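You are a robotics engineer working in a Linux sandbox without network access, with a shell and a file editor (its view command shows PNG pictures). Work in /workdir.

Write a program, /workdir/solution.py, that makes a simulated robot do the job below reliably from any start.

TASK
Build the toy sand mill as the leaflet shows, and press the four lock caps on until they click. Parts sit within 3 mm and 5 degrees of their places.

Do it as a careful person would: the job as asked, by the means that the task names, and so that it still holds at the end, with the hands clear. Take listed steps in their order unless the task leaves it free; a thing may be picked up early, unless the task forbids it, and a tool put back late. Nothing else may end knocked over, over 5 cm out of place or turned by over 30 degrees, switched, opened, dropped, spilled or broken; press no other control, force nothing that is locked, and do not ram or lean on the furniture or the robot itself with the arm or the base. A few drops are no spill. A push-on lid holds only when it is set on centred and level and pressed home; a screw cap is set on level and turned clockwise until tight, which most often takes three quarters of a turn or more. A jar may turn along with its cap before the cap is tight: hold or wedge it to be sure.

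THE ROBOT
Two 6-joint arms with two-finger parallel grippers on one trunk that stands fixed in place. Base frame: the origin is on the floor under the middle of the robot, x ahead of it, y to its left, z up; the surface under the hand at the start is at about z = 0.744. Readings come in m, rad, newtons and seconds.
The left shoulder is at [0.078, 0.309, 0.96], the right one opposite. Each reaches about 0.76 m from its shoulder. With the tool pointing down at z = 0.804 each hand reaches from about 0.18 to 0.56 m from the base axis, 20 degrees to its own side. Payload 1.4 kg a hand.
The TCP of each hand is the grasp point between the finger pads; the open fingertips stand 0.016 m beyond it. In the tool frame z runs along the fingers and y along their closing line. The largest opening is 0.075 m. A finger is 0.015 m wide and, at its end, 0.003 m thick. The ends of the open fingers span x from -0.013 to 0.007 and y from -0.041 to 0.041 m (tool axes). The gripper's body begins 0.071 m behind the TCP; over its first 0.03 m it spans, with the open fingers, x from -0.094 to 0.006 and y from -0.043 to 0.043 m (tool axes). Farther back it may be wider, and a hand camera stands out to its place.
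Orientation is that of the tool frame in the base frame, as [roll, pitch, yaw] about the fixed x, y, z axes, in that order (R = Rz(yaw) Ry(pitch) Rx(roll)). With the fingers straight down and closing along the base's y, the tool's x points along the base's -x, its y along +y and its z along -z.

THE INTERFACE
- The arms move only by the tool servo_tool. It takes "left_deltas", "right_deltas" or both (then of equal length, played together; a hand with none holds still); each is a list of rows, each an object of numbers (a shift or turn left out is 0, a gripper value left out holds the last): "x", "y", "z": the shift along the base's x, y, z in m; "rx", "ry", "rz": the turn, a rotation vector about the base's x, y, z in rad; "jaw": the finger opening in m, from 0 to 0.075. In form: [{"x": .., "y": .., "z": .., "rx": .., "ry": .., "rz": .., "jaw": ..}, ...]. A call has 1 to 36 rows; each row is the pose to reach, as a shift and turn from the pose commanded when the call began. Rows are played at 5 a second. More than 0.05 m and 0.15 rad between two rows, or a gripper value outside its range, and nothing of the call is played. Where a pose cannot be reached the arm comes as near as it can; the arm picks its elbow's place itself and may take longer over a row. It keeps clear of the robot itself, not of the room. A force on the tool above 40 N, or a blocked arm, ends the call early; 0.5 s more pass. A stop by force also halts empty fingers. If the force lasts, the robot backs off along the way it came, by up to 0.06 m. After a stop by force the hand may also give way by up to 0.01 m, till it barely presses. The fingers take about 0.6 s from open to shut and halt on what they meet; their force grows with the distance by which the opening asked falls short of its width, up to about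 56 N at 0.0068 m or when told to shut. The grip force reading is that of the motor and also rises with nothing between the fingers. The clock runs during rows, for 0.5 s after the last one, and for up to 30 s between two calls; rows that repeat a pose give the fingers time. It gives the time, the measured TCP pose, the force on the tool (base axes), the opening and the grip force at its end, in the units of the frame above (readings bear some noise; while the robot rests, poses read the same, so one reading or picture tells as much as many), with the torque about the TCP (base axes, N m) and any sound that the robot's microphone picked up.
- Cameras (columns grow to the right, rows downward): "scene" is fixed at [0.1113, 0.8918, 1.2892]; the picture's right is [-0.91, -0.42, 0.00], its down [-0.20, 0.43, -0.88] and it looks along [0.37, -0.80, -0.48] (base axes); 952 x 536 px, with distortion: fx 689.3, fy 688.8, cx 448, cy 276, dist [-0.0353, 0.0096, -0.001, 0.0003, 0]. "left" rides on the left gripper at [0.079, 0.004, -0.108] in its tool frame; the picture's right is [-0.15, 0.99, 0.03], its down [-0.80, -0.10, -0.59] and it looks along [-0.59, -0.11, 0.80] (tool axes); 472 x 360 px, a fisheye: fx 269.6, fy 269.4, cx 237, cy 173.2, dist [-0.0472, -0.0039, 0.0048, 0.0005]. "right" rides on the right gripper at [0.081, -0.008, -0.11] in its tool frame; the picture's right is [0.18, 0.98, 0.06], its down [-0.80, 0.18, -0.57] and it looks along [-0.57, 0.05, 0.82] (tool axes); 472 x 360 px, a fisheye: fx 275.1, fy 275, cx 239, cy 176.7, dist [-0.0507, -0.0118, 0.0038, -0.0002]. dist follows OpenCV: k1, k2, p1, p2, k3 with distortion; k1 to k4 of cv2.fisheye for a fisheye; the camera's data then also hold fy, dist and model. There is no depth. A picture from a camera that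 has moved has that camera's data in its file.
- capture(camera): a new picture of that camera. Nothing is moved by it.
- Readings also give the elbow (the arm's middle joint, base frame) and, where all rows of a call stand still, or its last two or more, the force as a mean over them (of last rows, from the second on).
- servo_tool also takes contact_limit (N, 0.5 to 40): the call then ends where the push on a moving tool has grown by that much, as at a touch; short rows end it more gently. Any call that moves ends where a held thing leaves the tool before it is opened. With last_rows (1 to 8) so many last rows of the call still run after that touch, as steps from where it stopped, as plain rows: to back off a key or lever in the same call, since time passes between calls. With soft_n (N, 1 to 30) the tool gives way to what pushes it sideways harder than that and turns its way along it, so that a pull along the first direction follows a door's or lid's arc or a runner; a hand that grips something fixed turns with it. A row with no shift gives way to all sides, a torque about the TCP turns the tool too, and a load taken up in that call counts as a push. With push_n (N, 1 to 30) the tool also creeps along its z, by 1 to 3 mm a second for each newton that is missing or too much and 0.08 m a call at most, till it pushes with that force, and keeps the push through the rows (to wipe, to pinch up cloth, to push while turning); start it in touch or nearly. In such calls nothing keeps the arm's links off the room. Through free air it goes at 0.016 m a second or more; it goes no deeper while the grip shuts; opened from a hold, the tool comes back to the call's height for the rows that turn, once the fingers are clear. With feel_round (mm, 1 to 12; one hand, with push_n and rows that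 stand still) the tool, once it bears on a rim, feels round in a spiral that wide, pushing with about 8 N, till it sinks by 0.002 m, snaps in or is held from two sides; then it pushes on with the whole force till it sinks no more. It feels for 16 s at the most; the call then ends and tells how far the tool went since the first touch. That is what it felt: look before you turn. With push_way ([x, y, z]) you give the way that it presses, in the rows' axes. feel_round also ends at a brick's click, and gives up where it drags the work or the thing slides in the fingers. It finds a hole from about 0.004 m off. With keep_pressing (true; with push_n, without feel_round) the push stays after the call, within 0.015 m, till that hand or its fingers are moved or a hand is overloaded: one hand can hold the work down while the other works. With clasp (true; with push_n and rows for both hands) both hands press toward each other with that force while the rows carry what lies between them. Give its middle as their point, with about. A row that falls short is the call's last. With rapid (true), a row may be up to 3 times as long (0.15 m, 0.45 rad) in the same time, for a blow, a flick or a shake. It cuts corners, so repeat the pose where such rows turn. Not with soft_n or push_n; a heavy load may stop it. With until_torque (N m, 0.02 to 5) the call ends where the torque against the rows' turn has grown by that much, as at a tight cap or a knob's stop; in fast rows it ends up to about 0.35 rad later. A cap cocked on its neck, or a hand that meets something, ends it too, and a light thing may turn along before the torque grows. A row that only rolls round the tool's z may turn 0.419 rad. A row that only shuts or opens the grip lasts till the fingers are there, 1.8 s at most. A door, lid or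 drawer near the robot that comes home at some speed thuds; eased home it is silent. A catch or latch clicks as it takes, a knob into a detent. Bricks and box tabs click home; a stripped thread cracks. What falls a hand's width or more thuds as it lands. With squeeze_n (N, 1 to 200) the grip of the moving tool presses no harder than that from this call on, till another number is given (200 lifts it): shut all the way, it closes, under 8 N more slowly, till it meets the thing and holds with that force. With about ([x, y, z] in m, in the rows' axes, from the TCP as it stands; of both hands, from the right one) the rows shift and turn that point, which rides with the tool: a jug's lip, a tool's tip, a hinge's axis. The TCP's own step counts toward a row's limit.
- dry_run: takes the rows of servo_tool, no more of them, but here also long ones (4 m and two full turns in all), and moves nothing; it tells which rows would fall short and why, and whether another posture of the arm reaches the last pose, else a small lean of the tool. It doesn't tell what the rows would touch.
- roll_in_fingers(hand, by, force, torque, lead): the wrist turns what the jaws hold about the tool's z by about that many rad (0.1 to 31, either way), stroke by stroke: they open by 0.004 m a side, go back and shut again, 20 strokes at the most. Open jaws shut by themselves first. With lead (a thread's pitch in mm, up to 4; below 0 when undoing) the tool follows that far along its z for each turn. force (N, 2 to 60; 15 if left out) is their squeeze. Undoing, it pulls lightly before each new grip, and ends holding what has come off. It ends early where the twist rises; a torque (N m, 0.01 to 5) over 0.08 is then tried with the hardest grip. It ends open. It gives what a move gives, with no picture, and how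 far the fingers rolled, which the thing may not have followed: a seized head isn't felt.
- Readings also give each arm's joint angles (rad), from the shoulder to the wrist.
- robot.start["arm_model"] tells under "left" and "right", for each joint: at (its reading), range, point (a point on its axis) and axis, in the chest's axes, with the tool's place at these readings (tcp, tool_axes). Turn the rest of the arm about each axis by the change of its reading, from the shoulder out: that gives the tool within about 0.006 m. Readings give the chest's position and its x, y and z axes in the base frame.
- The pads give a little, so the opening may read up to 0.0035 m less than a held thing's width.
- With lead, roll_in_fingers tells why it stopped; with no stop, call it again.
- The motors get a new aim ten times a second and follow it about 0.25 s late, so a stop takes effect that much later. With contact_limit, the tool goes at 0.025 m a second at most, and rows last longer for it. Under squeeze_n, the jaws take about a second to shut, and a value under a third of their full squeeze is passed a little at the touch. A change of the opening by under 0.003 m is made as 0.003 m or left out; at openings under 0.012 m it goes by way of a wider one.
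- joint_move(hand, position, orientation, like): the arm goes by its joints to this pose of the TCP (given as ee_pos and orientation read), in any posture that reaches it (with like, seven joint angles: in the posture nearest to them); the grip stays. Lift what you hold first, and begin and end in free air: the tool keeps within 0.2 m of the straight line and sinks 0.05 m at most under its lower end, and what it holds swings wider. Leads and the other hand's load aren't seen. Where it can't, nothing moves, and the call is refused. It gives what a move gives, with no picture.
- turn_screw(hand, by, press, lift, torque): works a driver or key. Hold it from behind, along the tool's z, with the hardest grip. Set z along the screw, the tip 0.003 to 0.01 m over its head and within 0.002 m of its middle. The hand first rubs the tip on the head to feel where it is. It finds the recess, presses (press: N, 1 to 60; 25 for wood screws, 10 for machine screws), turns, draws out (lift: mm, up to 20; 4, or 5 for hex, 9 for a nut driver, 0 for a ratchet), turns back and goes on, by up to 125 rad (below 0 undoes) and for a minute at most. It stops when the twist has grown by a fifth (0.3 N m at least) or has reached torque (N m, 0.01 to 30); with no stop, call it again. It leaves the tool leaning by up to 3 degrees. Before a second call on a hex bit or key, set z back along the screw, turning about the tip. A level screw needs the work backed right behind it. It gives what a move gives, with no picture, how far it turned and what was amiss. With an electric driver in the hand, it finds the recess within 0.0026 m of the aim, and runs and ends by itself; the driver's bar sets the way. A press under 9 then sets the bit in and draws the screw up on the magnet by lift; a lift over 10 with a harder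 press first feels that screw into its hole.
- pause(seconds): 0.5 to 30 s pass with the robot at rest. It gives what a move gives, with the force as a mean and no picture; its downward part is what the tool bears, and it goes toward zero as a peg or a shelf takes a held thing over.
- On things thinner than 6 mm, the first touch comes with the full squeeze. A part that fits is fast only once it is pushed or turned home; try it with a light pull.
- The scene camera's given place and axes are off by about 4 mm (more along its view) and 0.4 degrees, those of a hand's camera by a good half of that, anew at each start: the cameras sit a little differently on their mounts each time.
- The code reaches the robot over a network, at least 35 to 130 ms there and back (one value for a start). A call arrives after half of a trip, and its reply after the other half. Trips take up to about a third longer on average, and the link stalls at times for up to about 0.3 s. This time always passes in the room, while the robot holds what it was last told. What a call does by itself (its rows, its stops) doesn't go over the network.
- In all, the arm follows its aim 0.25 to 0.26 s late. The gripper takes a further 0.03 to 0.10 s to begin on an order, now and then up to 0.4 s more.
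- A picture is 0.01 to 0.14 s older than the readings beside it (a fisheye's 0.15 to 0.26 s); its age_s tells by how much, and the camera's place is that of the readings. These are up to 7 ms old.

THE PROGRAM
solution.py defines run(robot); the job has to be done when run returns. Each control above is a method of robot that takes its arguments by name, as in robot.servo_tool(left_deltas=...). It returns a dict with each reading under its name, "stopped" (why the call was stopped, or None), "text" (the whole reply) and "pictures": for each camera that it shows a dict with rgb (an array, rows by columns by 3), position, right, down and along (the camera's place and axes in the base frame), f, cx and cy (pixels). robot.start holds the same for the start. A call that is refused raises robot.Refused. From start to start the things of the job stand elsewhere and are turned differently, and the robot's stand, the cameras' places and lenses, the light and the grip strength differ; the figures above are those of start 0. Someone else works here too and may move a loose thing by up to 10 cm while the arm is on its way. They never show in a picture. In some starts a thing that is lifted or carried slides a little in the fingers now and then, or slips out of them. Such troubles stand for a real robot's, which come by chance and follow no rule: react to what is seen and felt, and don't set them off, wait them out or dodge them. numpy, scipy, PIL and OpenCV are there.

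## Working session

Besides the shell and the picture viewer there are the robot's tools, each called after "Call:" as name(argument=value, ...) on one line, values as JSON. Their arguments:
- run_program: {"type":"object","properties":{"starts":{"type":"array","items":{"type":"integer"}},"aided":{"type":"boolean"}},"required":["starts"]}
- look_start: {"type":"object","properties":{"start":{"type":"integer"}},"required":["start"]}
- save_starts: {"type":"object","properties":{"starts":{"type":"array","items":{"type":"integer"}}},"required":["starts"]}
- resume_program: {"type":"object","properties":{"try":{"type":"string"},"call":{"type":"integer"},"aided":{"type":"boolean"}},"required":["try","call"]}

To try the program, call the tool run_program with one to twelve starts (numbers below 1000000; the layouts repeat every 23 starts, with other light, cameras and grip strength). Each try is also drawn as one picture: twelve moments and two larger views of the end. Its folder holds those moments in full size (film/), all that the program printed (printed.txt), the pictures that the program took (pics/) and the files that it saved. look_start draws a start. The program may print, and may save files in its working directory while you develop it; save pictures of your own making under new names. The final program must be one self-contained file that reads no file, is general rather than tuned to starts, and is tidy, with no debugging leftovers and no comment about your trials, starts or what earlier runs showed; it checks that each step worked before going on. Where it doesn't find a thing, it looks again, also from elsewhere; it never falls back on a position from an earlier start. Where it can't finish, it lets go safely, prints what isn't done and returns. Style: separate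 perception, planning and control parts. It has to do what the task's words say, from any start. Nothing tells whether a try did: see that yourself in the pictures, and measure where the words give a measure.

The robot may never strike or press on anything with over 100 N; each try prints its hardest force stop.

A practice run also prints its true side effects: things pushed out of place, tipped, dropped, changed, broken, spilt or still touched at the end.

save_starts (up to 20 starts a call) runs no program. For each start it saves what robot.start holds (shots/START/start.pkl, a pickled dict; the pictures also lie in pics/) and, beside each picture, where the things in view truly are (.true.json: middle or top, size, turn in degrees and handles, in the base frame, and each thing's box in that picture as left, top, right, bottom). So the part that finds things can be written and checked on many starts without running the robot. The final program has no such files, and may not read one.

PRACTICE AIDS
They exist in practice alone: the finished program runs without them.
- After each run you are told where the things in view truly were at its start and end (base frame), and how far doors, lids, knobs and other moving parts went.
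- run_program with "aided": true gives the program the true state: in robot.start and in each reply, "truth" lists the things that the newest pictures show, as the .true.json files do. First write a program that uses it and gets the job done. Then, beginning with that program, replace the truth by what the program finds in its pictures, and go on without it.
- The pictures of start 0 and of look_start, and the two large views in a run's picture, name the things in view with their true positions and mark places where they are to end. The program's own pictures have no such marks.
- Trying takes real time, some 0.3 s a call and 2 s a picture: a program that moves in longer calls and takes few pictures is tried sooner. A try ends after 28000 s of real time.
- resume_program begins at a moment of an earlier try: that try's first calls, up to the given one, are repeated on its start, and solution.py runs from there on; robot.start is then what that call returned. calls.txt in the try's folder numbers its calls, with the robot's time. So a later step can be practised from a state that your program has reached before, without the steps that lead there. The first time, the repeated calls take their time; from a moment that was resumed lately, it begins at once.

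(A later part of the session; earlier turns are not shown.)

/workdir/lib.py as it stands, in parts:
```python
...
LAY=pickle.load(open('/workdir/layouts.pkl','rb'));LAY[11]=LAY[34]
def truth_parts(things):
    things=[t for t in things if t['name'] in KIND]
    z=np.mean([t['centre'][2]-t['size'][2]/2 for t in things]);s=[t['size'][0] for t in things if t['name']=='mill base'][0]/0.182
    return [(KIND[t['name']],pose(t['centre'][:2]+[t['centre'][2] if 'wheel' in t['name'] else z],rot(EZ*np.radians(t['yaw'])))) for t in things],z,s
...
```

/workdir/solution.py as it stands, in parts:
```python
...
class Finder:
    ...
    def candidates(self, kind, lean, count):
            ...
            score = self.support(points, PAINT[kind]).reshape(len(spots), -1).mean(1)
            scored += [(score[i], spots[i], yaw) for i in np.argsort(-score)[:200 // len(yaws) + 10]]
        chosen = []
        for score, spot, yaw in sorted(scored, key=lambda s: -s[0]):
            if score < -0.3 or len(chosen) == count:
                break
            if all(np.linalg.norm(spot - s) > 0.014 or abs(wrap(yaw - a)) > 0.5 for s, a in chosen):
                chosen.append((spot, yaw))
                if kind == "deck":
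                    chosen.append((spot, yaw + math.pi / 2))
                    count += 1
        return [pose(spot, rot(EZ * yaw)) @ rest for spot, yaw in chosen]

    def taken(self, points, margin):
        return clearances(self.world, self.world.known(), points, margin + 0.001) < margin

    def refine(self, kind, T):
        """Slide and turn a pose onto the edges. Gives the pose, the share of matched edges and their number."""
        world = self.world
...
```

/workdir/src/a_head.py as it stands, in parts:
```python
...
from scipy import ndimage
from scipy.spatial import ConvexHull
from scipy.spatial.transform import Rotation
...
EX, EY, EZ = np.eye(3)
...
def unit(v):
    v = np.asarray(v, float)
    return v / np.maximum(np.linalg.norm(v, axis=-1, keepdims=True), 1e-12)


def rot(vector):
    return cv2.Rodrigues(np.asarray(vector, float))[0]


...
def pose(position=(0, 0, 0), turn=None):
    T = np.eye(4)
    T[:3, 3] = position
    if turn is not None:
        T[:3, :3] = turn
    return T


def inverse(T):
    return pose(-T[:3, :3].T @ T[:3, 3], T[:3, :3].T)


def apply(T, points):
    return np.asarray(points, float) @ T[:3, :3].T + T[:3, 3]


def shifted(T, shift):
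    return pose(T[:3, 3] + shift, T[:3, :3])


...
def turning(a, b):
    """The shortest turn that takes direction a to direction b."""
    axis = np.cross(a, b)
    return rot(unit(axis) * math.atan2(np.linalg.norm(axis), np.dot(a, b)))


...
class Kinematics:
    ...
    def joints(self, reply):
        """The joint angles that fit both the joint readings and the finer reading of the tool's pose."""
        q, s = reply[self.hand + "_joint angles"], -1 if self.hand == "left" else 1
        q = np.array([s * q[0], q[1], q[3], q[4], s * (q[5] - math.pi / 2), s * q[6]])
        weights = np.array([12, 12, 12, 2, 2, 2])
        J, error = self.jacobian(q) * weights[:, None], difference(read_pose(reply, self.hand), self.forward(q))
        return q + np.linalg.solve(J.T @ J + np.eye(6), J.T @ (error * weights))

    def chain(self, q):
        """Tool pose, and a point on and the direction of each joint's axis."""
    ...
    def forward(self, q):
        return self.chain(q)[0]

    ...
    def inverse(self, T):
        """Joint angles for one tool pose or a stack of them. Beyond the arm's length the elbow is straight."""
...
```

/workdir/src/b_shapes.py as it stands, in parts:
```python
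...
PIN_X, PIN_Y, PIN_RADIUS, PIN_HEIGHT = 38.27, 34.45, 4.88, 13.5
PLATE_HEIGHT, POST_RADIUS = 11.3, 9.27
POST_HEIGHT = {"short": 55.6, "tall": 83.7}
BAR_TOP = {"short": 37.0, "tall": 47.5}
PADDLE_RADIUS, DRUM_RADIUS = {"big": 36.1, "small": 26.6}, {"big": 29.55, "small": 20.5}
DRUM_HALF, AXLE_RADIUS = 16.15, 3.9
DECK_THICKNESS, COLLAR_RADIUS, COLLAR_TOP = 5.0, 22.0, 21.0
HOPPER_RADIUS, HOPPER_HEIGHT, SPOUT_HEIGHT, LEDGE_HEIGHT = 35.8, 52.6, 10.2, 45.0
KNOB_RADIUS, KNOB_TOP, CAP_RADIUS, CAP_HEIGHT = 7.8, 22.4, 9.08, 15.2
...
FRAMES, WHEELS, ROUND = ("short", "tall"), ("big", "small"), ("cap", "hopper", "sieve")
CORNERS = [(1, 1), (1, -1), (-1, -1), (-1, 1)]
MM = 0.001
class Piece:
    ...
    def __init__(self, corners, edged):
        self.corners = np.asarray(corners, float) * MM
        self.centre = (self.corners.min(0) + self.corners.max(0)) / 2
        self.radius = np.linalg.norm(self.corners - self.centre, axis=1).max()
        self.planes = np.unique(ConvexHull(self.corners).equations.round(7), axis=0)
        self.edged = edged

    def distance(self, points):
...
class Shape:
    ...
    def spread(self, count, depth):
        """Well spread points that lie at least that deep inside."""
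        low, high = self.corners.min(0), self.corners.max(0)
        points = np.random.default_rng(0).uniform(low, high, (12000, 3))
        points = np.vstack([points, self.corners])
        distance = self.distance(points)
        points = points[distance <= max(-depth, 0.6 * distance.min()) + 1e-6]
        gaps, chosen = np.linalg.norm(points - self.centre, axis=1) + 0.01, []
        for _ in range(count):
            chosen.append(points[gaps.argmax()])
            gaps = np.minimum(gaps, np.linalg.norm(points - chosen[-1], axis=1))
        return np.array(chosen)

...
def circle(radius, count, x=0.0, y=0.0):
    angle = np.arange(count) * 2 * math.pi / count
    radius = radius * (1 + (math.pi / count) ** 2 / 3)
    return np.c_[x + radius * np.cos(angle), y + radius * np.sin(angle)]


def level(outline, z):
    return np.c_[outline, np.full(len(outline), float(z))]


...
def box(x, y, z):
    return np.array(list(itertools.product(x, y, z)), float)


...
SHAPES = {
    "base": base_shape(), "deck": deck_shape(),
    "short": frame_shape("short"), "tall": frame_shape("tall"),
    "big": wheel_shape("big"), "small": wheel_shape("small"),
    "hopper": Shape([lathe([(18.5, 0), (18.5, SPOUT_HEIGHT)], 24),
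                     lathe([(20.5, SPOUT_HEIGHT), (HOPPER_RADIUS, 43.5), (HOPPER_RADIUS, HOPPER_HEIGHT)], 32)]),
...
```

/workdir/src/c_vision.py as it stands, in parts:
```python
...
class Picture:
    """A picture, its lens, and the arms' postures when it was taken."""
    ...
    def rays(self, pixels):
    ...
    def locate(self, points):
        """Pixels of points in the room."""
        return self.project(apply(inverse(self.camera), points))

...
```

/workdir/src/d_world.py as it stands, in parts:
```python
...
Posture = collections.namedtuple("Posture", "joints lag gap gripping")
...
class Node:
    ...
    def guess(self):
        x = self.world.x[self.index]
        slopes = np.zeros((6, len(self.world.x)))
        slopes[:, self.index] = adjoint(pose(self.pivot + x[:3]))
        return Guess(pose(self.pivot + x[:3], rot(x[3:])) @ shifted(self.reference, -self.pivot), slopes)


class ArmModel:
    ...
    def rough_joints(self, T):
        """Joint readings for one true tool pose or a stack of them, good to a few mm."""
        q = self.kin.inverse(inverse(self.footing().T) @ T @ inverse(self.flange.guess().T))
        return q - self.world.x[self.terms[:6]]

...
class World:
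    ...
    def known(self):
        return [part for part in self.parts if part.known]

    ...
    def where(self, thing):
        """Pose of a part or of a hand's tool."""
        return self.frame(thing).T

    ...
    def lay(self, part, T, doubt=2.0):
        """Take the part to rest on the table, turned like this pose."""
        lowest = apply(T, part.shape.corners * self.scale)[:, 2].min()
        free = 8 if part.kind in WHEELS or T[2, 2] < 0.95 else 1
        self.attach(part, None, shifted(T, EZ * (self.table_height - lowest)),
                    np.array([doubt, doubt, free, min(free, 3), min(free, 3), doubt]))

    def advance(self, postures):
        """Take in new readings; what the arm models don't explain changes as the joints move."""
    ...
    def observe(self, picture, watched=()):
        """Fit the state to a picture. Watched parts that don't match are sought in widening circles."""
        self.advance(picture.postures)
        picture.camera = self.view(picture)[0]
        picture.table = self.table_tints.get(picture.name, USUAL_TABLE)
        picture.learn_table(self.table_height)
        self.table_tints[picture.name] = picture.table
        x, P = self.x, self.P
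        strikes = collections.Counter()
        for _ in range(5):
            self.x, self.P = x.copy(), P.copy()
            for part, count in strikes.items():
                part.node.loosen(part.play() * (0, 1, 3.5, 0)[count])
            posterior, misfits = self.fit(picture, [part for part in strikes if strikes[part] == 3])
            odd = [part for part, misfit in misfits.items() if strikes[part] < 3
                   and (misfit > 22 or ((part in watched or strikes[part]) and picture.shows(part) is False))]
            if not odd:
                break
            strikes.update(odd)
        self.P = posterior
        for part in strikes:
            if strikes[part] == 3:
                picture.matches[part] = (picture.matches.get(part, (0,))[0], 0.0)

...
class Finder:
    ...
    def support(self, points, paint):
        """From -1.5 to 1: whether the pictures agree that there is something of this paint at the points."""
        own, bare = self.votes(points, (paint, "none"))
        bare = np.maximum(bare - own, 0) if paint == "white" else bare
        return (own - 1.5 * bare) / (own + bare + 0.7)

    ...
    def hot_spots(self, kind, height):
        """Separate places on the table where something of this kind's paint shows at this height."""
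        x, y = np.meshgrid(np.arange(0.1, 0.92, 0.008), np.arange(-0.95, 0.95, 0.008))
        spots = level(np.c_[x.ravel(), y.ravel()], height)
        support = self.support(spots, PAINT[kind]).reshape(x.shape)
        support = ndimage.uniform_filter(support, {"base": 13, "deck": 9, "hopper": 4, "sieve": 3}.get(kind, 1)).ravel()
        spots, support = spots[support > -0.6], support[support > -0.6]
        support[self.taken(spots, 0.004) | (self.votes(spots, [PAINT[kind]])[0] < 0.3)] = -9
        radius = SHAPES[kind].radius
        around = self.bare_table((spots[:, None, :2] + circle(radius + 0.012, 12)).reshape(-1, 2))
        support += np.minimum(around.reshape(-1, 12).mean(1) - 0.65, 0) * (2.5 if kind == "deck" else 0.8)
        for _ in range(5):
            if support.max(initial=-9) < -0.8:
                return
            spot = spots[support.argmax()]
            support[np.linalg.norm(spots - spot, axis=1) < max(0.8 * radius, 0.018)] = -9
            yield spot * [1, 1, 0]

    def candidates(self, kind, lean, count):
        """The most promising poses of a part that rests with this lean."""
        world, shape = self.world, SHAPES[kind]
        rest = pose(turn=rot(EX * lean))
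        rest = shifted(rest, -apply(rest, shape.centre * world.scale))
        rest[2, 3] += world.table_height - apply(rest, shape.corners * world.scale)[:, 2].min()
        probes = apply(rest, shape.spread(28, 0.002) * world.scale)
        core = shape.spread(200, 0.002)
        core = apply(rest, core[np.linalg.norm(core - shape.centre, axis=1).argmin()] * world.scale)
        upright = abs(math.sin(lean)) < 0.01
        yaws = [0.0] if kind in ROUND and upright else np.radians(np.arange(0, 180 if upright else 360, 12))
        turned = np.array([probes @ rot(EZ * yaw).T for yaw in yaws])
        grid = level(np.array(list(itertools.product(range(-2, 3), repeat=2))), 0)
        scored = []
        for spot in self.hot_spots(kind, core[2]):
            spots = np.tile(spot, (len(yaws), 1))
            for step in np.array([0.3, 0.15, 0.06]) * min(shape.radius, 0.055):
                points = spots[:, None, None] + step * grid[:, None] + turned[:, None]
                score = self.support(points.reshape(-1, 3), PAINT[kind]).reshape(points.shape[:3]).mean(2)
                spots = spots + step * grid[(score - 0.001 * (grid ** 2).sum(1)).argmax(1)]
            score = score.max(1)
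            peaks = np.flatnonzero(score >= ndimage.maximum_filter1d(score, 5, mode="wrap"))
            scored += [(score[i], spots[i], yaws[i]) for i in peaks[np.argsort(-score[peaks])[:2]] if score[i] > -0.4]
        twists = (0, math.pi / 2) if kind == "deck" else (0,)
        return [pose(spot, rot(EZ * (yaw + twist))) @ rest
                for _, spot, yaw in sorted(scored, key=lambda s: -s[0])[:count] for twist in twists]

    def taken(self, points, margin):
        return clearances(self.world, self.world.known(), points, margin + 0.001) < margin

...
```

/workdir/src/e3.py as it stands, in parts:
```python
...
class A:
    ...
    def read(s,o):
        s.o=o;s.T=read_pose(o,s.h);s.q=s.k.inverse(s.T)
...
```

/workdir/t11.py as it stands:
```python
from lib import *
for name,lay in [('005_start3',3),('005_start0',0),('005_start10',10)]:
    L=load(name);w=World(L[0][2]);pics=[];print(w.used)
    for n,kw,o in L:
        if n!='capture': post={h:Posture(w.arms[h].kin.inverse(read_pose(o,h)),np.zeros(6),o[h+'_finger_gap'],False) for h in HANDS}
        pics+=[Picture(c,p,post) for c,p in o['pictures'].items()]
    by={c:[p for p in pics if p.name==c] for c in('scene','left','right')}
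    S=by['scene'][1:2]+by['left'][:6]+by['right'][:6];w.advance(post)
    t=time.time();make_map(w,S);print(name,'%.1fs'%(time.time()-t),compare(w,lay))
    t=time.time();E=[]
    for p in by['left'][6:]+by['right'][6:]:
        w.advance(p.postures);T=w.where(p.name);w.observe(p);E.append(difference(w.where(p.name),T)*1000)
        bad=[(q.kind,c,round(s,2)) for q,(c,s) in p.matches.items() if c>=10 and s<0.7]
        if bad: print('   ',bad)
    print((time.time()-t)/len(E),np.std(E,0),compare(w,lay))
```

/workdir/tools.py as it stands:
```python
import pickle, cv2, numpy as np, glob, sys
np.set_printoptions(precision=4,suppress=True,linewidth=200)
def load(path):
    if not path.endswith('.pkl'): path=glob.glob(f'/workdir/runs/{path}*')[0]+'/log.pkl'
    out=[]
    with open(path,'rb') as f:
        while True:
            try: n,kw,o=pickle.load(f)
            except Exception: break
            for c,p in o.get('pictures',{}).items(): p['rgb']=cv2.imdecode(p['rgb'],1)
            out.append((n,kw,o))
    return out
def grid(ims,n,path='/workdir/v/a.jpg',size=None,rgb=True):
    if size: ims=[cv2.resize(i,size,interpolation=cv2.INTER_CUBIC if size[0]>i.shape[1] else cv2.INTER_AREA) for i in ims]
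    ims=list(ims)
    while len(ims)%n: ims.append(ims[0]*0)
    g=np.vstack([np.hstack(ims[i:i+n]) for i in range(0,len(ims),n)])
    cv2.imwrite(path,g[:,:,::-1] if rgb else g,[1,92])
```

View /workdir/v/a.jpg

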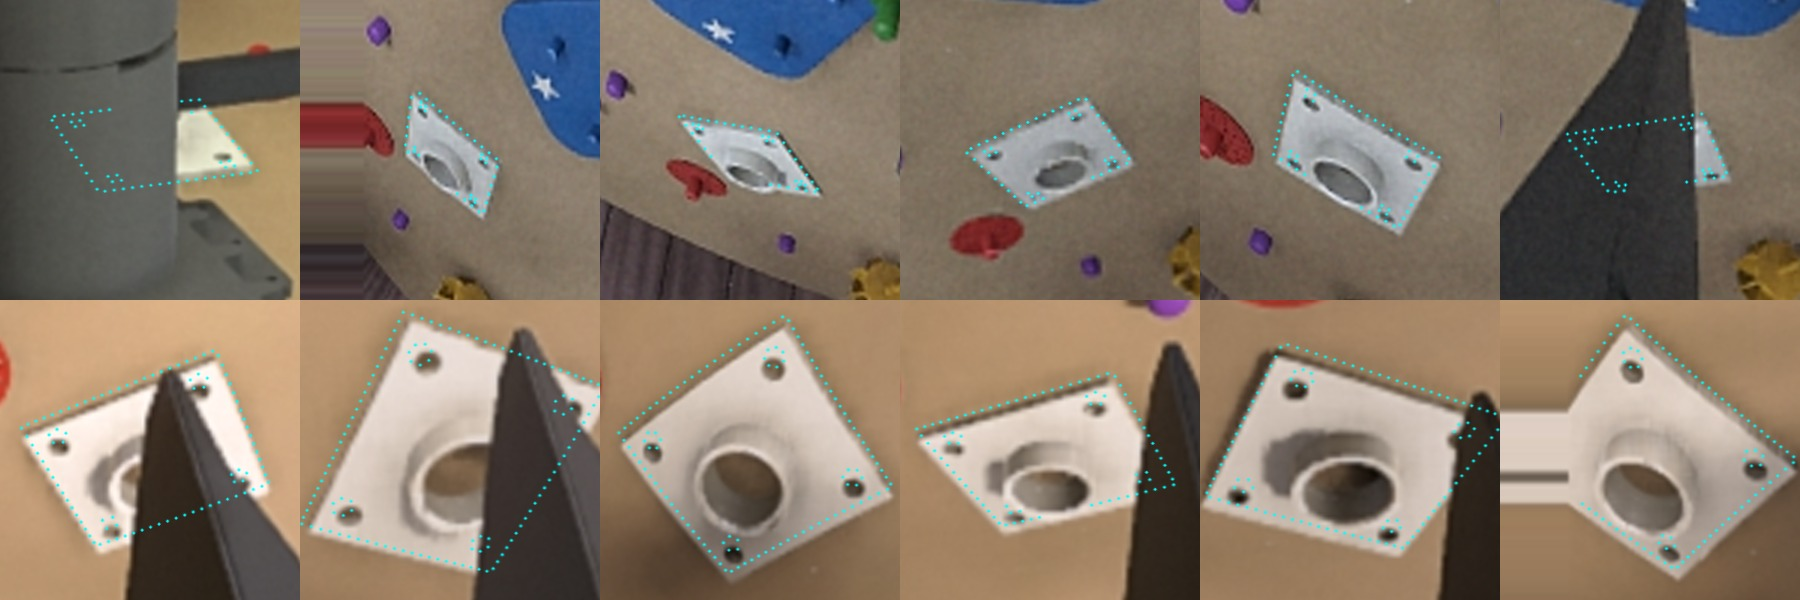

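```bash
cd /workdir && python3 - <<'E'
s=open('src/d_world.py').read()
s=s.replace("""        for _ in range(5):
            if support.max(initial=-9) < -0.8:
                return
            spot = spots[support.argmax()]
            support[np.linalg.norm(spots - spot, axis=1) < max(0.8 * radius, 0.018)] = -9
            yield spot * [1, 1, 0]
""","""        if kind == "deck":
            doubt += np.maximum(self.support(spots + 0.09 * EZ, "white") + 0.3, 0)
        support -= doubt
        for _ in range(5):
            if support.max(initial=-9) < -0.8:
                return
            best = support.argmax()
            support[np.linalg.norm(spots - spots[best], axis=1) < max(0.8 * radius, 0.018)] = -9
            yield spots[best] * [1, 1, 0], doubt[best]
""")
s=s.replace("""        support += np.minimum(around.reshape(-1, 12).mean(1) - 0.65, 0) * (2.5 if kind == "deck" else 0.8)
""","""        doubt = np.maximum(0.65 - around.reshape(-1, 12).mean(1), 0)
""")
s=s.replace("for spot in self.hot_spots(kind, core[2]):","for spot, doubt in self.hot_spots(kind, core[2]):")
s=s.replace("""            scored += [(score[i], spots[i], yaws[i]) for i in peaks[np.argsort(-score[peaks])[:2]] if score[i] > -0.4]
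""","""            peaks = peaks[np.argsort(-score[peaks])[:2]]
            scored += [(score[i] - doubt, spots[i], yaws[i]) for i in peaks if score[i] > -0.4]
""")
open('src/d_world.py','w').write(s)
E
python3 t11.py | grep -v '^    '
```

```text
208
005_start3 5.5s missing [] dz 3.6 ds -0.0044 gauge 8.3mm 1.0020 worst 0.7 mm (tall) yaw 0.5
0.061529628066129466 [0.5215 0.7688 0.3851 2.1143 1.9545 2.8375] missing [] dz 4.9 ds -0.0050 gauge 8.5mm 1.0033 worst 0.8 mm (tall) yaw 0.4
208
005_start0 6.4s missing [] dz 3.1 ds 0.0016 gauge 1.8mm 0.9981 worst 0.7 mm (short) yaw 0.5
0.07175515651702881 [0.6831 0.8407 0.6366 1.9359 2.256  3.0143] missing [] dz 4.1 ds -0.0006 gauge 1.8mm 1.0003 worst 1.0 mm (hopper) yaw 1.0
208
005_start10 4.9s missing [] dz 3.1 ds 0.0014 gauge 5.7mm 1.0023 worst 0.8 mm (base) yaw 0.3
0.05715735497013215 [0.4115 0.6904 0.4873 1.3458 1.6501 2.7652] missing [] dz 3.4 ds -0.0001 gauge 5.5mm 1.0038 worst 0.8 mm (cap) yaw 0.3
```

```bash
cd /workdir && python3 - <<'E'
from lib import *
ims=[]
for l in (0,9,13,4,11,12):
    st=pickle.load(open(f'shots/{l}/start.pkl','rb'));p=Picture('scene',st['pictures']['scene'],{})
    if l==0:
        for px in[(625,462),(697,250),(728,178),(860,182),(935,530)]:
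            r=p.camera[:3,:3]@p.rays([px])[0];print(px,p.camera[:3,3]+r*(0.893-p.camera[2,3])/r[2])
    im=p.rgb.copy()
    B=box((-0.10,0.16),(-0.42,0.42),(0.853,0.893))
    for a,b in itertools.combinations(B,2):
        if (a!=b).sum()==1:
            for u in p.locate(np.linspace(a,b,60)): cv2.circle(im,tuple(map(int,u)),1,(0,255,255),-1)
    ims.append(im)
grid(ims,2,size=(800,450))
E
```

```text
(625, 462) [0.1563 0.4545 0.893 ]
(697, 250) [0.1545 0.027  0.893 ]
(728, 178) [ 0.1427 -0.2743  0.893 ]
(860, 182) [-0.0574 -0.3486  0.893 ]
(935, 530) [-0.065   0.4315  0.893 ]
```

View /workdir/v/a.jpg

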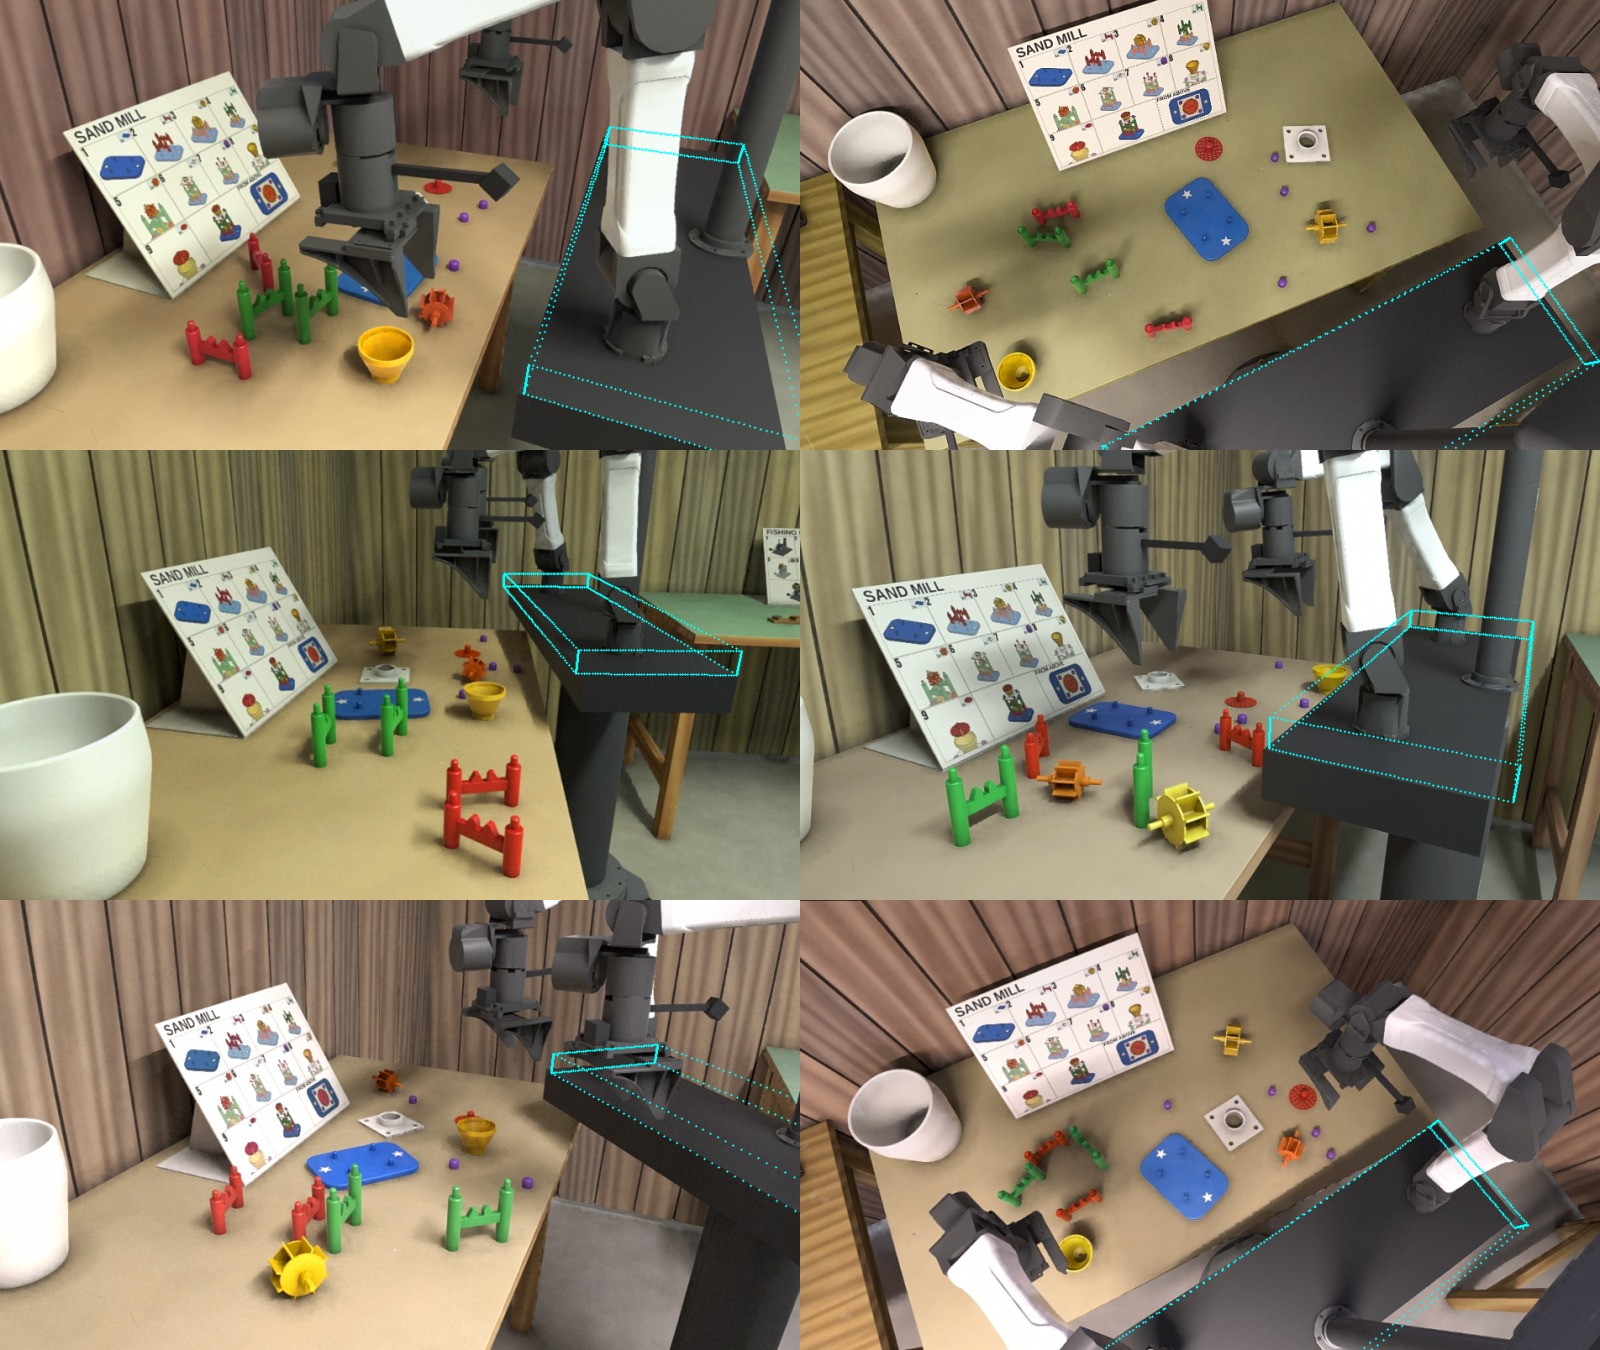

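```bash
cd /workdir && cat > src/e_plan.py <<'E'


# ======================================================================================
# Planning: where the parts belong
# ======================================================================================

class Seat:
    """A part's place in the mill: its spot over the base (mm), and the points of other seats that carry it."""

    ENTRY = {"short": PIN_HEIGHT, "tall": PIN_HEIGHT, "deck": PIN_HEIGHT, "cap": PIN_HEIGHT - DECK_THICKNESS,
             "big": 14.0, "small": 14.0, "hopper": SPOUT_HEIGHT, "sieve": HOPPER_HEIGHT - LEDGE_HEIGHT}

    def __init__(self, kind, spot, anchors):
        self.kind, self.spot, self.anchors, self.part = kind, np.array(spot, float), anchors, None
        self.entry = self.ENTRY.get(kind, 0) * MM

    def nominal(self, world):
        return world.where(world.base) @ pose(self.spot * MM * world.scale)

    def actual(self, world):
        """The pose that fits the carrying parts as they really stand."""
        T, size = self.nominal(world), MM * world.scale
        if any(seat.part is None for seat, _ in self.anchors):
            return T
        wanted = np.array([(x, y, self.spot[2]) - self.spot for _, (x, y) in self.anchors]) * size
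        found = np.array([apply(inverse(T) @ world.where(seat.part), point + (self.spot - seat.spot) * size)
                          for (seat, _), point in zip(self.anchors, wanted)])
        a, b = wanted - wanted.mean(0), found - found.mean(0)
        turn = rot(EZ * math.atan2(np.cross(a, b)[:, 2].sum(), (a * b).sum() + 1e-9))
        return T @ pose(found.mean(0) - turn @ wanted.mean(0), turn)


def leaflet(base):
    """The seats in the order of the leaflet's steps."""
    ground = Seat("base", (0, 0, 0), [])
    ground.part = base
    seats, below, z = [], {1: ground, -1: ground}, PLATE_HEIGHT
    for frame, wheel in zip(FRAMES, WHEELS):
        below = {j: Seat(frame, (0, j * PIN_Y, z), [(below[j], (i * PIN_X, j * PIN_Y)) for i in (1, -1)]) for j in below}
        axle = Seat(wheel, (0, 0, z + BAR_TOP[frame] + AXLE_RADIUS), [(below[j], (0, j * PIN_Y)) for j in below])
        seats += [below[1], below[-1], axle]
        z += POST_HEIGHT[frame]
    pins = [(below[j], (i * PIN_X, j * PIN_Y)) for i, j in CORNERS]
    deck = Seat("deck", (0, 0, z), pins)
    caps = [Seat("cap", (x, y, z + DECK_THICKNESS), [(frame, (x, y))]) for frame, (x, y) in pins]
    hopper = Seat("hopper", (0, 0, z + COLLAR_TOP - SPOUT_HEIGHT), [(deck, (0, 0))])
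    return seats + [deck] + caps + [hopper, Seat("sieve", hopper.spot + LEDGE_HEIGHT * EZ, [(hopper, (0, 0))])]


def symmetries(kind):
    count = 24 if kind in ROUND else 2
    return np.array([pose(turn=rot(EZ * 2 * math.pi * k / count)) for k in range(count)])


# ======================================================================================
# Planning: room to move
# ======================================================================================

class Obstacles:
    """The table, the robot's trunk and some parts, as points."""

    FAR = 0.03
    TRUNK = np.array([(x, y, z) for y in np.arange(-0.44, 0.441, 0.01)
                      for x, z in [(0.16, 0.78), (0.16, 0.8), (0.16, 0.82), (0.16, 0.84)]
                      + [(x, 0.86) for x in np.arange(0.06, 0.161, 0.02)]])

    def __init__(self, world, poses):
        self.world, self.table = world, world.table_height
        self.points = np.vstack([self.TRUNK] + [apply(T, self.skin(part) * world.scale) for part, T in poses.items()])
        self.tree = cKDTree(self.points)

    @staticmethod
    def skin(part):
        skin = part.shape.skin
        if part.kind == "hopper":
            return skin[(skin[:, 2] < (HOPPER_HEIGHT - 1) * MM) | (np.hypot(*skin.T[:2]) > (HOPPER_RADIUS - 2) * MM)]
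        return skin

    def distance(self, shape, T, scale=1.0):
        near = self.tree.query_ball_point(apply(T, shape.centre * scale), shape.radius * scale + self.FAR)
        local = apply(inverse(T), self.points[near]) / scale
        local = local[((local > shape.low - self.FAR) & (local < shape.high + self.FAR)).all(1)]
        return min(shape.distance(local).min() * scale, self.FAR) if len(local) else self.FAR

    def height(self, shape, T, scale=1.0):
        return (shape.corners @ T[2, :3]).min() * scale + T[2, 3] - self.table

    def finger_room(self, tool, opening):
        return min(self.distance(SHAPES["finger+"], tool @ pose(EY * opening / 2)),
                   self.distance(SHAPES["finger-"], tool @ pose(-EY * opening / 2)))

    def room(self, hand, tool, opening, q=None):
        """The least distance between the arm and the obstacles; its bulky bodies count as 4 mm nearer."""
        arm = self.world.arms[hand]
        read, points, _ = arm.kin.chain(arm.rough_joints(tool) if q is None else q)
        elbow, wrist, centre = apply(tool @ inverse(read), points[2:5])
        bodies = [("palm", tool), ("bracket", tool), ("wrist", pose(wrist, turning(EZ, centre - wrist))),
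                  ("link", pose(elbow, turning(EZ, wrist - elbow)))]
        bulk = min(min(self.distance(SHAPES[kind], T) - 0.004, self.height(SHAPES[kind], T)) for kind, T in bodies)
        return min(bulk, self.finger_room(tool, opening))


def joint_line(a, b, step=0.07):
    return list(np.linspace(a, b, int(np.abs((b - a) * [1, 1, 1, 0.7, 0.6, 0.5]).max() / step) + 2)[1:])


def route(world, hand, goal, opening):
    """Joint angles along a way to the goal's joint angles: up, across and down, as low as is safe."""
    arm, start = world.arms[hand], world.postures[hand].joints
    obstacles = Obstacles(world, {part: world.where(part) for part in world.known() if part.holder != hand})
    load = [(part.shape, part.node.guess().T) for part in world.known() if part.holder == hand]

    def room(q):
        tool = arm.tool(q).T
        rooms = [obstacles.room(hand, tool, opening, q), tool[2, 3] - 0.02 - obstacles.table]
        for shape, T in load:
            rooms += [obstacles.distance(shape, tool @ T, world.scale), obstacles.height(shape, tool @ T, world.scale)]
        return min(rooms)

    def rise(q, height):
        way, T = [q], arm.kin.forward(q)
        while T[2, 3] < height - 0.01:
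            T = shifted(T, 0.02 * EZ)
            q = arm.kin.inverse(T)
            way.append(np.clip(q, arm.kin.LOW + 0.06, arm.kin.HIGH - 0.06))
        return way

    best = (-np.inf, None)
    lowest = min(arm.kin.forward(q)[2, 3] for q in (start, goal))
    for height in np.arange(lowest, max(lowest, obstacles.table + 0.36) + 0.01, 0.04):
        up, down = rise(start, height), rise(goal, height)[::-1]
        across = joint_line(up[-1], down[0])
        least = min(room(q) for q in [up[-1]] + across)
        best = max(best, (least, up[1:] + across + down[1:]), key=lambda b: b[0])
        if least > 0.022:
            break
    return best[1]


# ======================================================================================
# Planning: how to hold a part, and where to take it
# ======================================================================================

Hold = collections.namedtuple("Hold", "T width cost")
Move = collections.namedtuple("Move", "cost part hand hold goal final")
PICK_SLACK, RELEASE_SLACK, WIDEST = 0.02, 0.011, 0.075


def handles(kind):
    """Places for the pads' middle (mm): point, axis, whether it is round about that axis, width and cost."""
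    if kind in FRAMES:
        yield (0, 0, BAR_TOP[kind] - 8), EY, False, 9.5, 0.0
        for side in (1, -1):
            yield (side * PIN_X, 0, POST_HEIGHT[kind] - (8 if kind == "short" else 16)), EZ, True, 2 * POST_RADIUS, 2.0
    elif kind in WHEELS:
        yield (0, 0, 0), EY, False, 2 * DRUM_HALF, 0.0
        for side in (1, -1):
            yield (0, side * 37, 0), EY, True, 2 * AXLE_RADIUS, 8.0
    elif kind == "hopper":
        for x, y in circle(1, 24):
            yield ((HOPPER_RADIUS - 1) * x, (HOPPER_RADIUS - 1) * y, HOPPER_HEIGHT), unit([x, y, 0]), False, 2.0, 0.0
    else:
        height, radius = {"deck": (COLLAR_TOP - 4.5, COLLAR_RADIUS), "sieve": (15, KNOB_RADIUS),
                          "cap": (11.5, CAP_RADIUS)}[kind]
        yield (0, 0, height), EZ, True, 2 * radius, 0.0


def holds(kind, turn, scale):
    """Ways to hold a part that is turned like this, with a level closing line. The tool poses are in its frame."""
    found, up = [], turn[2]
    for point, axis, is_round, width, cost in handles(kind):
        if not is_round:
            lines = [axis, -axis] if abs(axis @ up) < 0.4 else []
        elif abs(axis @ up) > 0.9:
            lines = [rot(axis * k * math.pi / 12) @ EX for k in range(24)]
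        else:
            lines = [unit(np.cross(axis, up)) * side for side in (1, -1)]
        depth = (0.008 - DRUM_RADIUS[kind] * MM * 0.25 - 0.0145) if kind in WHEELS and not is_round else 0.008
        for y in lines:
            down = unit(y * (up @ y) - up)
            back = np.cross(y, down)
            for tilt in np.radians([-30, -15, 0, 10, 20, 30, 38, 45, 50, 55, 60, 65]):
                x, z = math.cos(tilt) * back + math.sin(tilt) * down, math.cos(tilt) * down - math.sin(tilt) * back
                T = pose(np.array(point) * MM * scale - depth * z, np.array([x, y, z]).T)
                found.append(Hold(T, width * MM * scale, cost))
    return found


class Planner:
    """Chooses the next move for a part among others that stand at given poses."""

    RELAY_COST = 2.0

    def __init__(self, world, part, poses, free_spots):
        self.world, self.part, self.T, self.free_spots = world, part, poses[part], free_spots
        self.others = Obstacles(world, {other: T for other, T in poses.items() if other is not part})
        self.own = Obstacles(world, {part: np.eye(4)})
        self.rooms, self.fits = {}, {}

    def effort(self, hand, tools, weight=1.0):
        """The cost of reaching a stack of tool poses from above; it grows near limits and with odd tilts."""
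        arm = self.world.arms[hand]
        q = arm.rough_joints(tools)
        slack = np.minimum(arm.kin.slack(q), arm.kin.slack(arm.rough_joints(pose(0.03 * EZ) @ tools)) + 0.02)
        tilt = np.degrees(np.arctan2(-tools[..., 2, 0], -tools[..., 2, 2]))
        cost = (np.maximum(0.35 - slack, 0) / 0.2) ** 2 + weight * ((tilt - 20) / 22) ** 2 + 0.1 * q[..., 5] ** 2
        cost += 0.5 * q[..., 4] ** 2 + 2 * np.maximum(q[..., 2] - 2.3, 0) + 0.4 * np.maximum(1.3 - q[..., 2], 0)
        return np.where(slack > 0.06, cost, np.inf)

    def squeeze(self, hand, hold, tool, slack):
        """The cost of how narrow it is around the arm with this hold."""
        if id(hold) not in self.fits:
            self.fits[id(hold)] = hold, (self.own.finger_room(hold.T, hold.width + 0.005) > 0.0005
                                         and self.own.distance(SHAPES["palm"], hold.T) > 0.002)
        if not self.fits[id(hold)][1]:
            return np.inf
        key = (hand, slack, (tool.round(4) + 0.0).tobytes())
        if key not in self.rooms:
            opening, room = hold.width + slack, np.inf
            for lift in (0, 0.02, 0.045):
                if room > 0.002:
                    room = min(room, self.others.room(hand, shifted(tool, lift * EZ), opening))
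            self.rooms[key] = room
        room = self.rooms[key]
        return (max(0.01 - room, 0) / 0.004) ** 2 if room > 0.002 else np.inf

    def best_holds(self, hand, options, places, count):
        """The cheapest holds that work at all places. A place is (its alternative poses, finger slack, weight)."""
        tools = [poses[:, None] @ np.array([hold.T for hold in options]) for poses, _, _ in places]
        bound = sum(self.effort(hand, t, weight) + weight * np.array([hold.cost for hold in options])
                    for t, (_, _, weight) in zip(tools, places))
        found = []
        for variant, index in zip(*np.unravel_index(np.argsort(bound, axis=None), bound.shape)):
            cost = bound[variant, index]
            if cost >= (found[-1][0] if len(found) == count else np.inf):
                break
            for t, (_, slack, _) in zip(tools, places):
                if cost < np.inf:
                    cost += self.squeeze(hand, options[index], t[variant % len(t), index], slack)
            if cost < np.inf:
                found = sorted(found + [(cost, hand, options[index], variant)], key=lambda f: f[0])[:count]
        return found

    def to_seat(self, T):
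        """The first move of the cheapest way to this pose: straight there, or by a new grip on the way."""
        kind, scale = self.part.kind, self.world.scale
        goals = T @ symmetries(kind)
        here, there = (self.T[None], PICK_SLACK, 0.3), (goals, RELEASE_SLACK, 1.0)
        options = holds(kind, self.T[:3, :3], scale)
        moves = [Move(cost, self.part, hand, hold, goals[variant], True)
                 for h in HANDS for cost, hand, hold, variant in self.best_holds(h, options, [here, there], 1)]
        if not moves or min(move.cost for move in moves) > self.RELAY_COST + 0.5:
            options = holds(kind, np.eye(3), scale)
            endings = [e for h in HANDS for e in self.best_holds(h, options, [(T[None], RELEASE_SLACK, 1.0)], 4)]
            moves += self.relays(endings) if endings else []
        return min(moves, key=lambda move: move.cost, default=None)

    def relays(self, endings):
        """The cheapest move, if any, that sets the part down where one of these holds can be taken."""
        kind, scale = self.part.kind, self.world.scale
        options = holds(kind, self.T[:3, :3], scale)
        count = 4 if self.T[2, 2] > 0.9 else 16
        starts = [s for h in HANDS for s in self.best_holds(h, options, [(self.T[None], PICK_SLACK, 0.3)], count)]
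        stands, crowding = self.stands()
        if not starts or not len(stands):
            return []
        turns = symmetries(kind)[::3 if kind in ROUND else 1]
        endings = [(cost, hand, hold._replace(T=turn @ hold.T), 0) for cost, hand, hold, _ in endings for turn in turns]
        legs = [(choices, slack, np.array([cost + self.effort(hand, stands @ hold.T, 0.3) for cost, hand, hold, _ in choices]))
                for choices, slack in ((starts, RELEASE_SLACK), (endings, PICK_SLACK))]
        bound, best = crowding + legs[0][2].min(0) + legs[1][2].min(0), []
        for index in np.argsort(bound)[:150]:
            limit = best[0].cost - self.RELAY_COST if best else np.inf
            if bound[index] >= limit:
                break
            cost = bound[index]
            for choices, slack, costs in legs[::-1]:
                _, hand, hold, _ = choices[costs[:, index].argmin()]
                cost += self.squeeze(hand, hold, stands[index] @ hold.T, slack)
            if cost < limit:
                best = [Move(cost + self.RELAY_COST, self.part, hand, hold, stands[index], False)]
        return best

    def stands(self):
        """Poses in which the part could stand free on the table, and the cost of their nearness to other things."""
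        shape, scale = self.part.shape, self.world.scale
        radius = np.hypot(*shape.corners.T[:2]).max() * scale
        spots = self.free_spots[self.free_spots[:, 2] > radius + 0.015, :2]
        gaps = cKDTree(self.others.points[:, :2]).query(spots)[0] - radius
        spots, gaps = spots[gaps > 0.012], gaps[gaps > 0.012]
        to_mill = np.linalg.norm(spots - self.world.where(self.world.base)[:2, 3], axis=1)
        crowding = np.maximum(0.045 - gaps, 0) * 20 + np.maximum(0.16 + radius - to_mill, 0) * 10 + to_mill
        yaws = np.array([pose(turn=rot(EZ * yaw)) for yaw in np.radians(np.arange(0, 360, 20))])
        stands = np.tile(yaws, (len(spots), 1, 1, 1))
        stands[..., :3, 3] = level(spots, self.world.table_height - shape.low[2] * scale)[:, None]
        return stands.reshape(-1, 4, 4), np.repeat(crowding, len(yaws))
E
sed -i 's/^from scipy.spatial import ConvexHull/from scipy.spatial import ConvexHull, cKDTree/' src/a_head.py
python3 - <<'E'
s=open('/workdir/src/b_shapes.py').read()
s=s.replace("""        self.centre = (self.corners.min(0) + self.corners.max(0)) / 2
        self.radius = np.linalg.norm(self.corners - self.centre, axis=1).max()

    def distance(self, points):
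        return np.min(""","""        self.low, self.high = self.corners.min(0), self.corners.max(0)
        self.centre = (self.low + self.high) / 2
        self.radius = np.linalg.norm(self.corners - self.centre, axis=1).max()

    def distance(self, points):
        return np.min(""")
s=s.replace("""        low, high = self.corners.min(0), self.corners.max(0)
        points = np.random.default_rng(0).uniform(low, high, (12000, 3))""","""        points = np.random.default_rng(0).uniform(self.low, self.high, (12000, 3))""")
open('/workdir/src/b_shapes.py','w').write(s)
E
cat > t15.py <<'E'
from lib import *
def mkworld(l,dx=0):
    st=pickle.load(open(f'shots/0/start.pkl','rb'));w=World(st)
    w.advance({h:Posture(w.arms[h].kin.joints(st),np.zeros(6),0.075,False) for h in HANDS})
    parts,z,s=truth_parts(LAY[l]);w.x[w.size_index]=s-1;w.x[w.table.index[2]]=z-0.742
    for k,T in parts: w.lay([p for p in w.parts if p.kind==k and not p.known][0],shifted(T,[dx,0,0]))
    P=np.array([w.where(p)[:2,3] for p in w.parts]);lo,hi=P.min(0)-0.05,P.max(0)+0.03
    g=np.array(list(itertools.product(np.arange(lo[0],hi[0],0.03),np.arange(lo[1],hi[1],0.03))))
    return w,np.c_[g,np.minimum(g-lo,hi-g).min(1)]
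def desc(m,T):
    t=T@m.hold.T;return '%s%d%s%s(%.0f)'%(m.hand[0].upper(),round(np.degrees(np.arctan2(-t[2,0],-t[2,2]))),'p' if m.hold.cost else '','' if m.final else '>',m.cost)
if __name__=='__main__':
  for l in map(int,sys.argv[2:]) if sys.argv[2:] else range(23):
    w,spots=mkworld(l,float(sys.argv[1]));poses={p:w.where(p) for p in w.parts};out=[];t=time.time();done=set()
    for seat in leaflet(w.base):
        s=''
        for k in range(4):
            ms=[Planner(w,p,poses,spots).to_seat(seat.nominal(w)) for p in w.parts if p.kind==seat.kind and p not in done];ms=[m for m in ms if m]
            if not ms: s+='NONE';p=[p for p in w.parts if p.kind==seat.kind and p not in done][0];poses[p]=seat.nominal(w);done.add(p);break
            m=min(ms,key=lambda m:m.cost);s+=desc(m,poses[m.part]);poses[m.part]=m.goal
            if m.final: done.add(m.part);break
        out.append(seat.kind[:2]+':'+s)
    print(l,'%.0fs'%(time.time()-t),' '.join(out),flush=True)
E
timeout 550 python3 t15.py 0
```

```text
0 9s sh:L20(0) sh:L20p(3) bi:NONE ta:L20(0) ta:L20(1) sm:NONE de:R30(1) ca:L30(4) ca:L30(4) ca:NONE ca:L38(5) ho:L20(0) si:R38(1)
1 8s sh:L30(1) sh:L20p(3) bi:NONE ta:L20p(3) ta:L20(0) sm:NONE de:R20(0) ca:R30(4) ca:R30(4) ca:L38(6) ca:R20(4) ho:R50(3) si:R30(0)
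2 6s sh:L20p(3) sh:L30p(3) bi:NONE ta:L30p(3) ta:L20(1) sm:NONE de:L50(3) ca:L50(7) ca:L30(4) ca:L30(4) ca:R45>(7)L30(4) ho:L30(0) si:L30(0)
3 6s sh:L20(0) sh:L20p(3) bi:NONE ta:L20(0) ta:L20(0) sm:NONE de:R30(1) ca:L38(5) ca:R30(4) ca:L10(3) ca:L38(4) ho:L20(0) si:L20(0)
4 6s sh:L20(0) sh:L10(1) bi:NONE ta:L20(0) ta:L20(0) sm:NONE de:L38(1) ca:L10(5) ca:L20(4) ca:L20(4) ca:R20>(7)L38(5) ho:L30(0) si:L30(0)
5 5s sh:L20(0) sh:L38p(4) bi:NONE ta:L20p(3) ta:L30p(3) sm:NONE de:L20(0) ca:L30(5) ca:L30(4) ca:R45(6) ca:R45(6) ho:L30(1) si:L38(1)
6 9s sh:L20(0) sh:L10(0) bi:NONE ta:L20(0) ta:L20(0) sm:NONE de:L30(1) ca:R30(4) ca:L20(4) ca:L10(4) ca:L30(4) ho:L20(0) si:R30(1)
7 6s sh:L10(1) sh:L30(1) bi:NONE ta:L20(0) ta:L20(1) sm:NONE de:L20(0) ca:L10(4) ca:L10(4) ca:L0(6) ca:L38(5) ho:L20(0) si:L20(0)
8 7s sh:L20p(3) sh:L30p>(3)L20(0) bi:NONE ta:L20(0) ta:L20(1) sm:NONE de:R30(0) ca:L10(5) ca:R38(5) ca:R30(4) ca:R30(4) ho:L20(0) si:R38(1)
9 7s sh:L20(0) sh:L30p(3) bi:NONE ta:L20(0) ta:L20(1) sm:NONE de:R30(1) ca:L30(4) ca:R38(5) ca:NONE ca:R30(4) ho:L30(0) si:R45(2)
10 6s sh:L20(0) sh:L30p(3) bi:NONE ta:L20(0) ta:L20(1) sm:NONE de:R30(1) ca:L38(5) ca:R38(5) ca:L30(4) ca:L45(6) ho:R30(1) si:L30(0)
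11 5s sh:R45p>(5)R30(0) sh:NONE bi:NONE ta:R20(0) ta:R30p(3) sm:NONE de:R20(0) ca:R30(4) ca:R38(5) ca:R30(4) ca:R20(4) ho:R30(1) si:R30(1)
12 9s sh:L20(0) sh:L20p(4) bi:NONE ta:L20(0) ta:L20(0) sm:NONE de:R20(0) ca:R30(4) ca:L30(4) ca:L30(4) ca:L38(4) ho:L20(0) si:R30(0)
13 7s sh:L20(0) sh:L20p(3) bi:NONE ta:L20(0) ta:L20p(3) sm:NONE de:L20(0) ca:L10(4) ca:L10(4) ca:L38(5) ca:L0>(7)L20(4) ho:L20(0) si:L20(0)
14 7s sh:L20(1) sh:L30p(3) bi:NONE ta:L30p(3) ta:L30p(3) sm:NONE de:L45(2) ca:L38(5) ca:L30(4) ca:L30(4) ca:L20(4) ho:R38>(3)L30(0) si:R20>(3)L30(0)
15 8s sh:L30p(3) sh:L45(4) bi:NONE ta:L20(0) ta:L45p>(4)L20(0) sm:NONE de:R30(0) ca:L0(6) ca:L20(4) ca:R50(7) ca:L45(6) ho:R45(2) si:R38(1)
16 8s sh:R38p(4) sh:L20>(3)R30(1) bi:NONE ta:L45p(5) ta:L30p(3) sm:NONE de:NONE ca:NONE ca:R50(7) ca:L50(7) ca:R50(7) ho:R45(2) si:R45(2)
17 6s sh:L30(1) sh:L38(1) bi:NONE ta:L20(0) ta:L20p(3) sm:NONE de:R50(3) ca:R30(4) ca:R30(4) ca:NONE ca:NONE ho:R38(1) si:R38(1)
18 8s sh:L20(0) sh:L30p(3) bi:NONE ta:L20(2) ta:L45p>(4)L20(0) sm:NONE de:R38(1) ca:L38(7) ca:R30(4) ca:R20>(9)L0(7) ca:R30>(6)L20(4) ho:L30(0) si:R45(2)
19 8s sh:L20(0) sh:L30p(3) bi:NONE ta:L20(1) ta:L20(1) sm:NONE de:L20(0) ca:NONE ca:L45(5) ca:R20>(6)L10(4) ca:R0>(7)L30(5) ho:R45(2) si:R45(2)
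20 9s sh:L10(0) sh:L20p(3) bi:NONE ta:L20(0) ta:L38p(4) sm:NONE de:R20(0) ca:R30(4) ca:R38(5) ca:R20(4) ca:R38(5) ho:R20(0) si:R20(0)
21 10s sh:L20(0) sh:L30(1) bi:NONE ta:L20(1) ta:L20(1) sm:NONE de:L30(1) ca:R20>(9)L0(7) ca:R20(4) ca:R10>(6)L10(4) ca:L38(5) ho:R30(0) si:L20(0)
22 10s sh:L20(0) sh:L10(0) bi:NONE ta:L20(0) ta:L20p(3) sm:NONE de:R20(0) ca:L10(4) ca:L10(4) ca:R38(5) ca:R38(5) ho:L20(0) si:R30(1)
```

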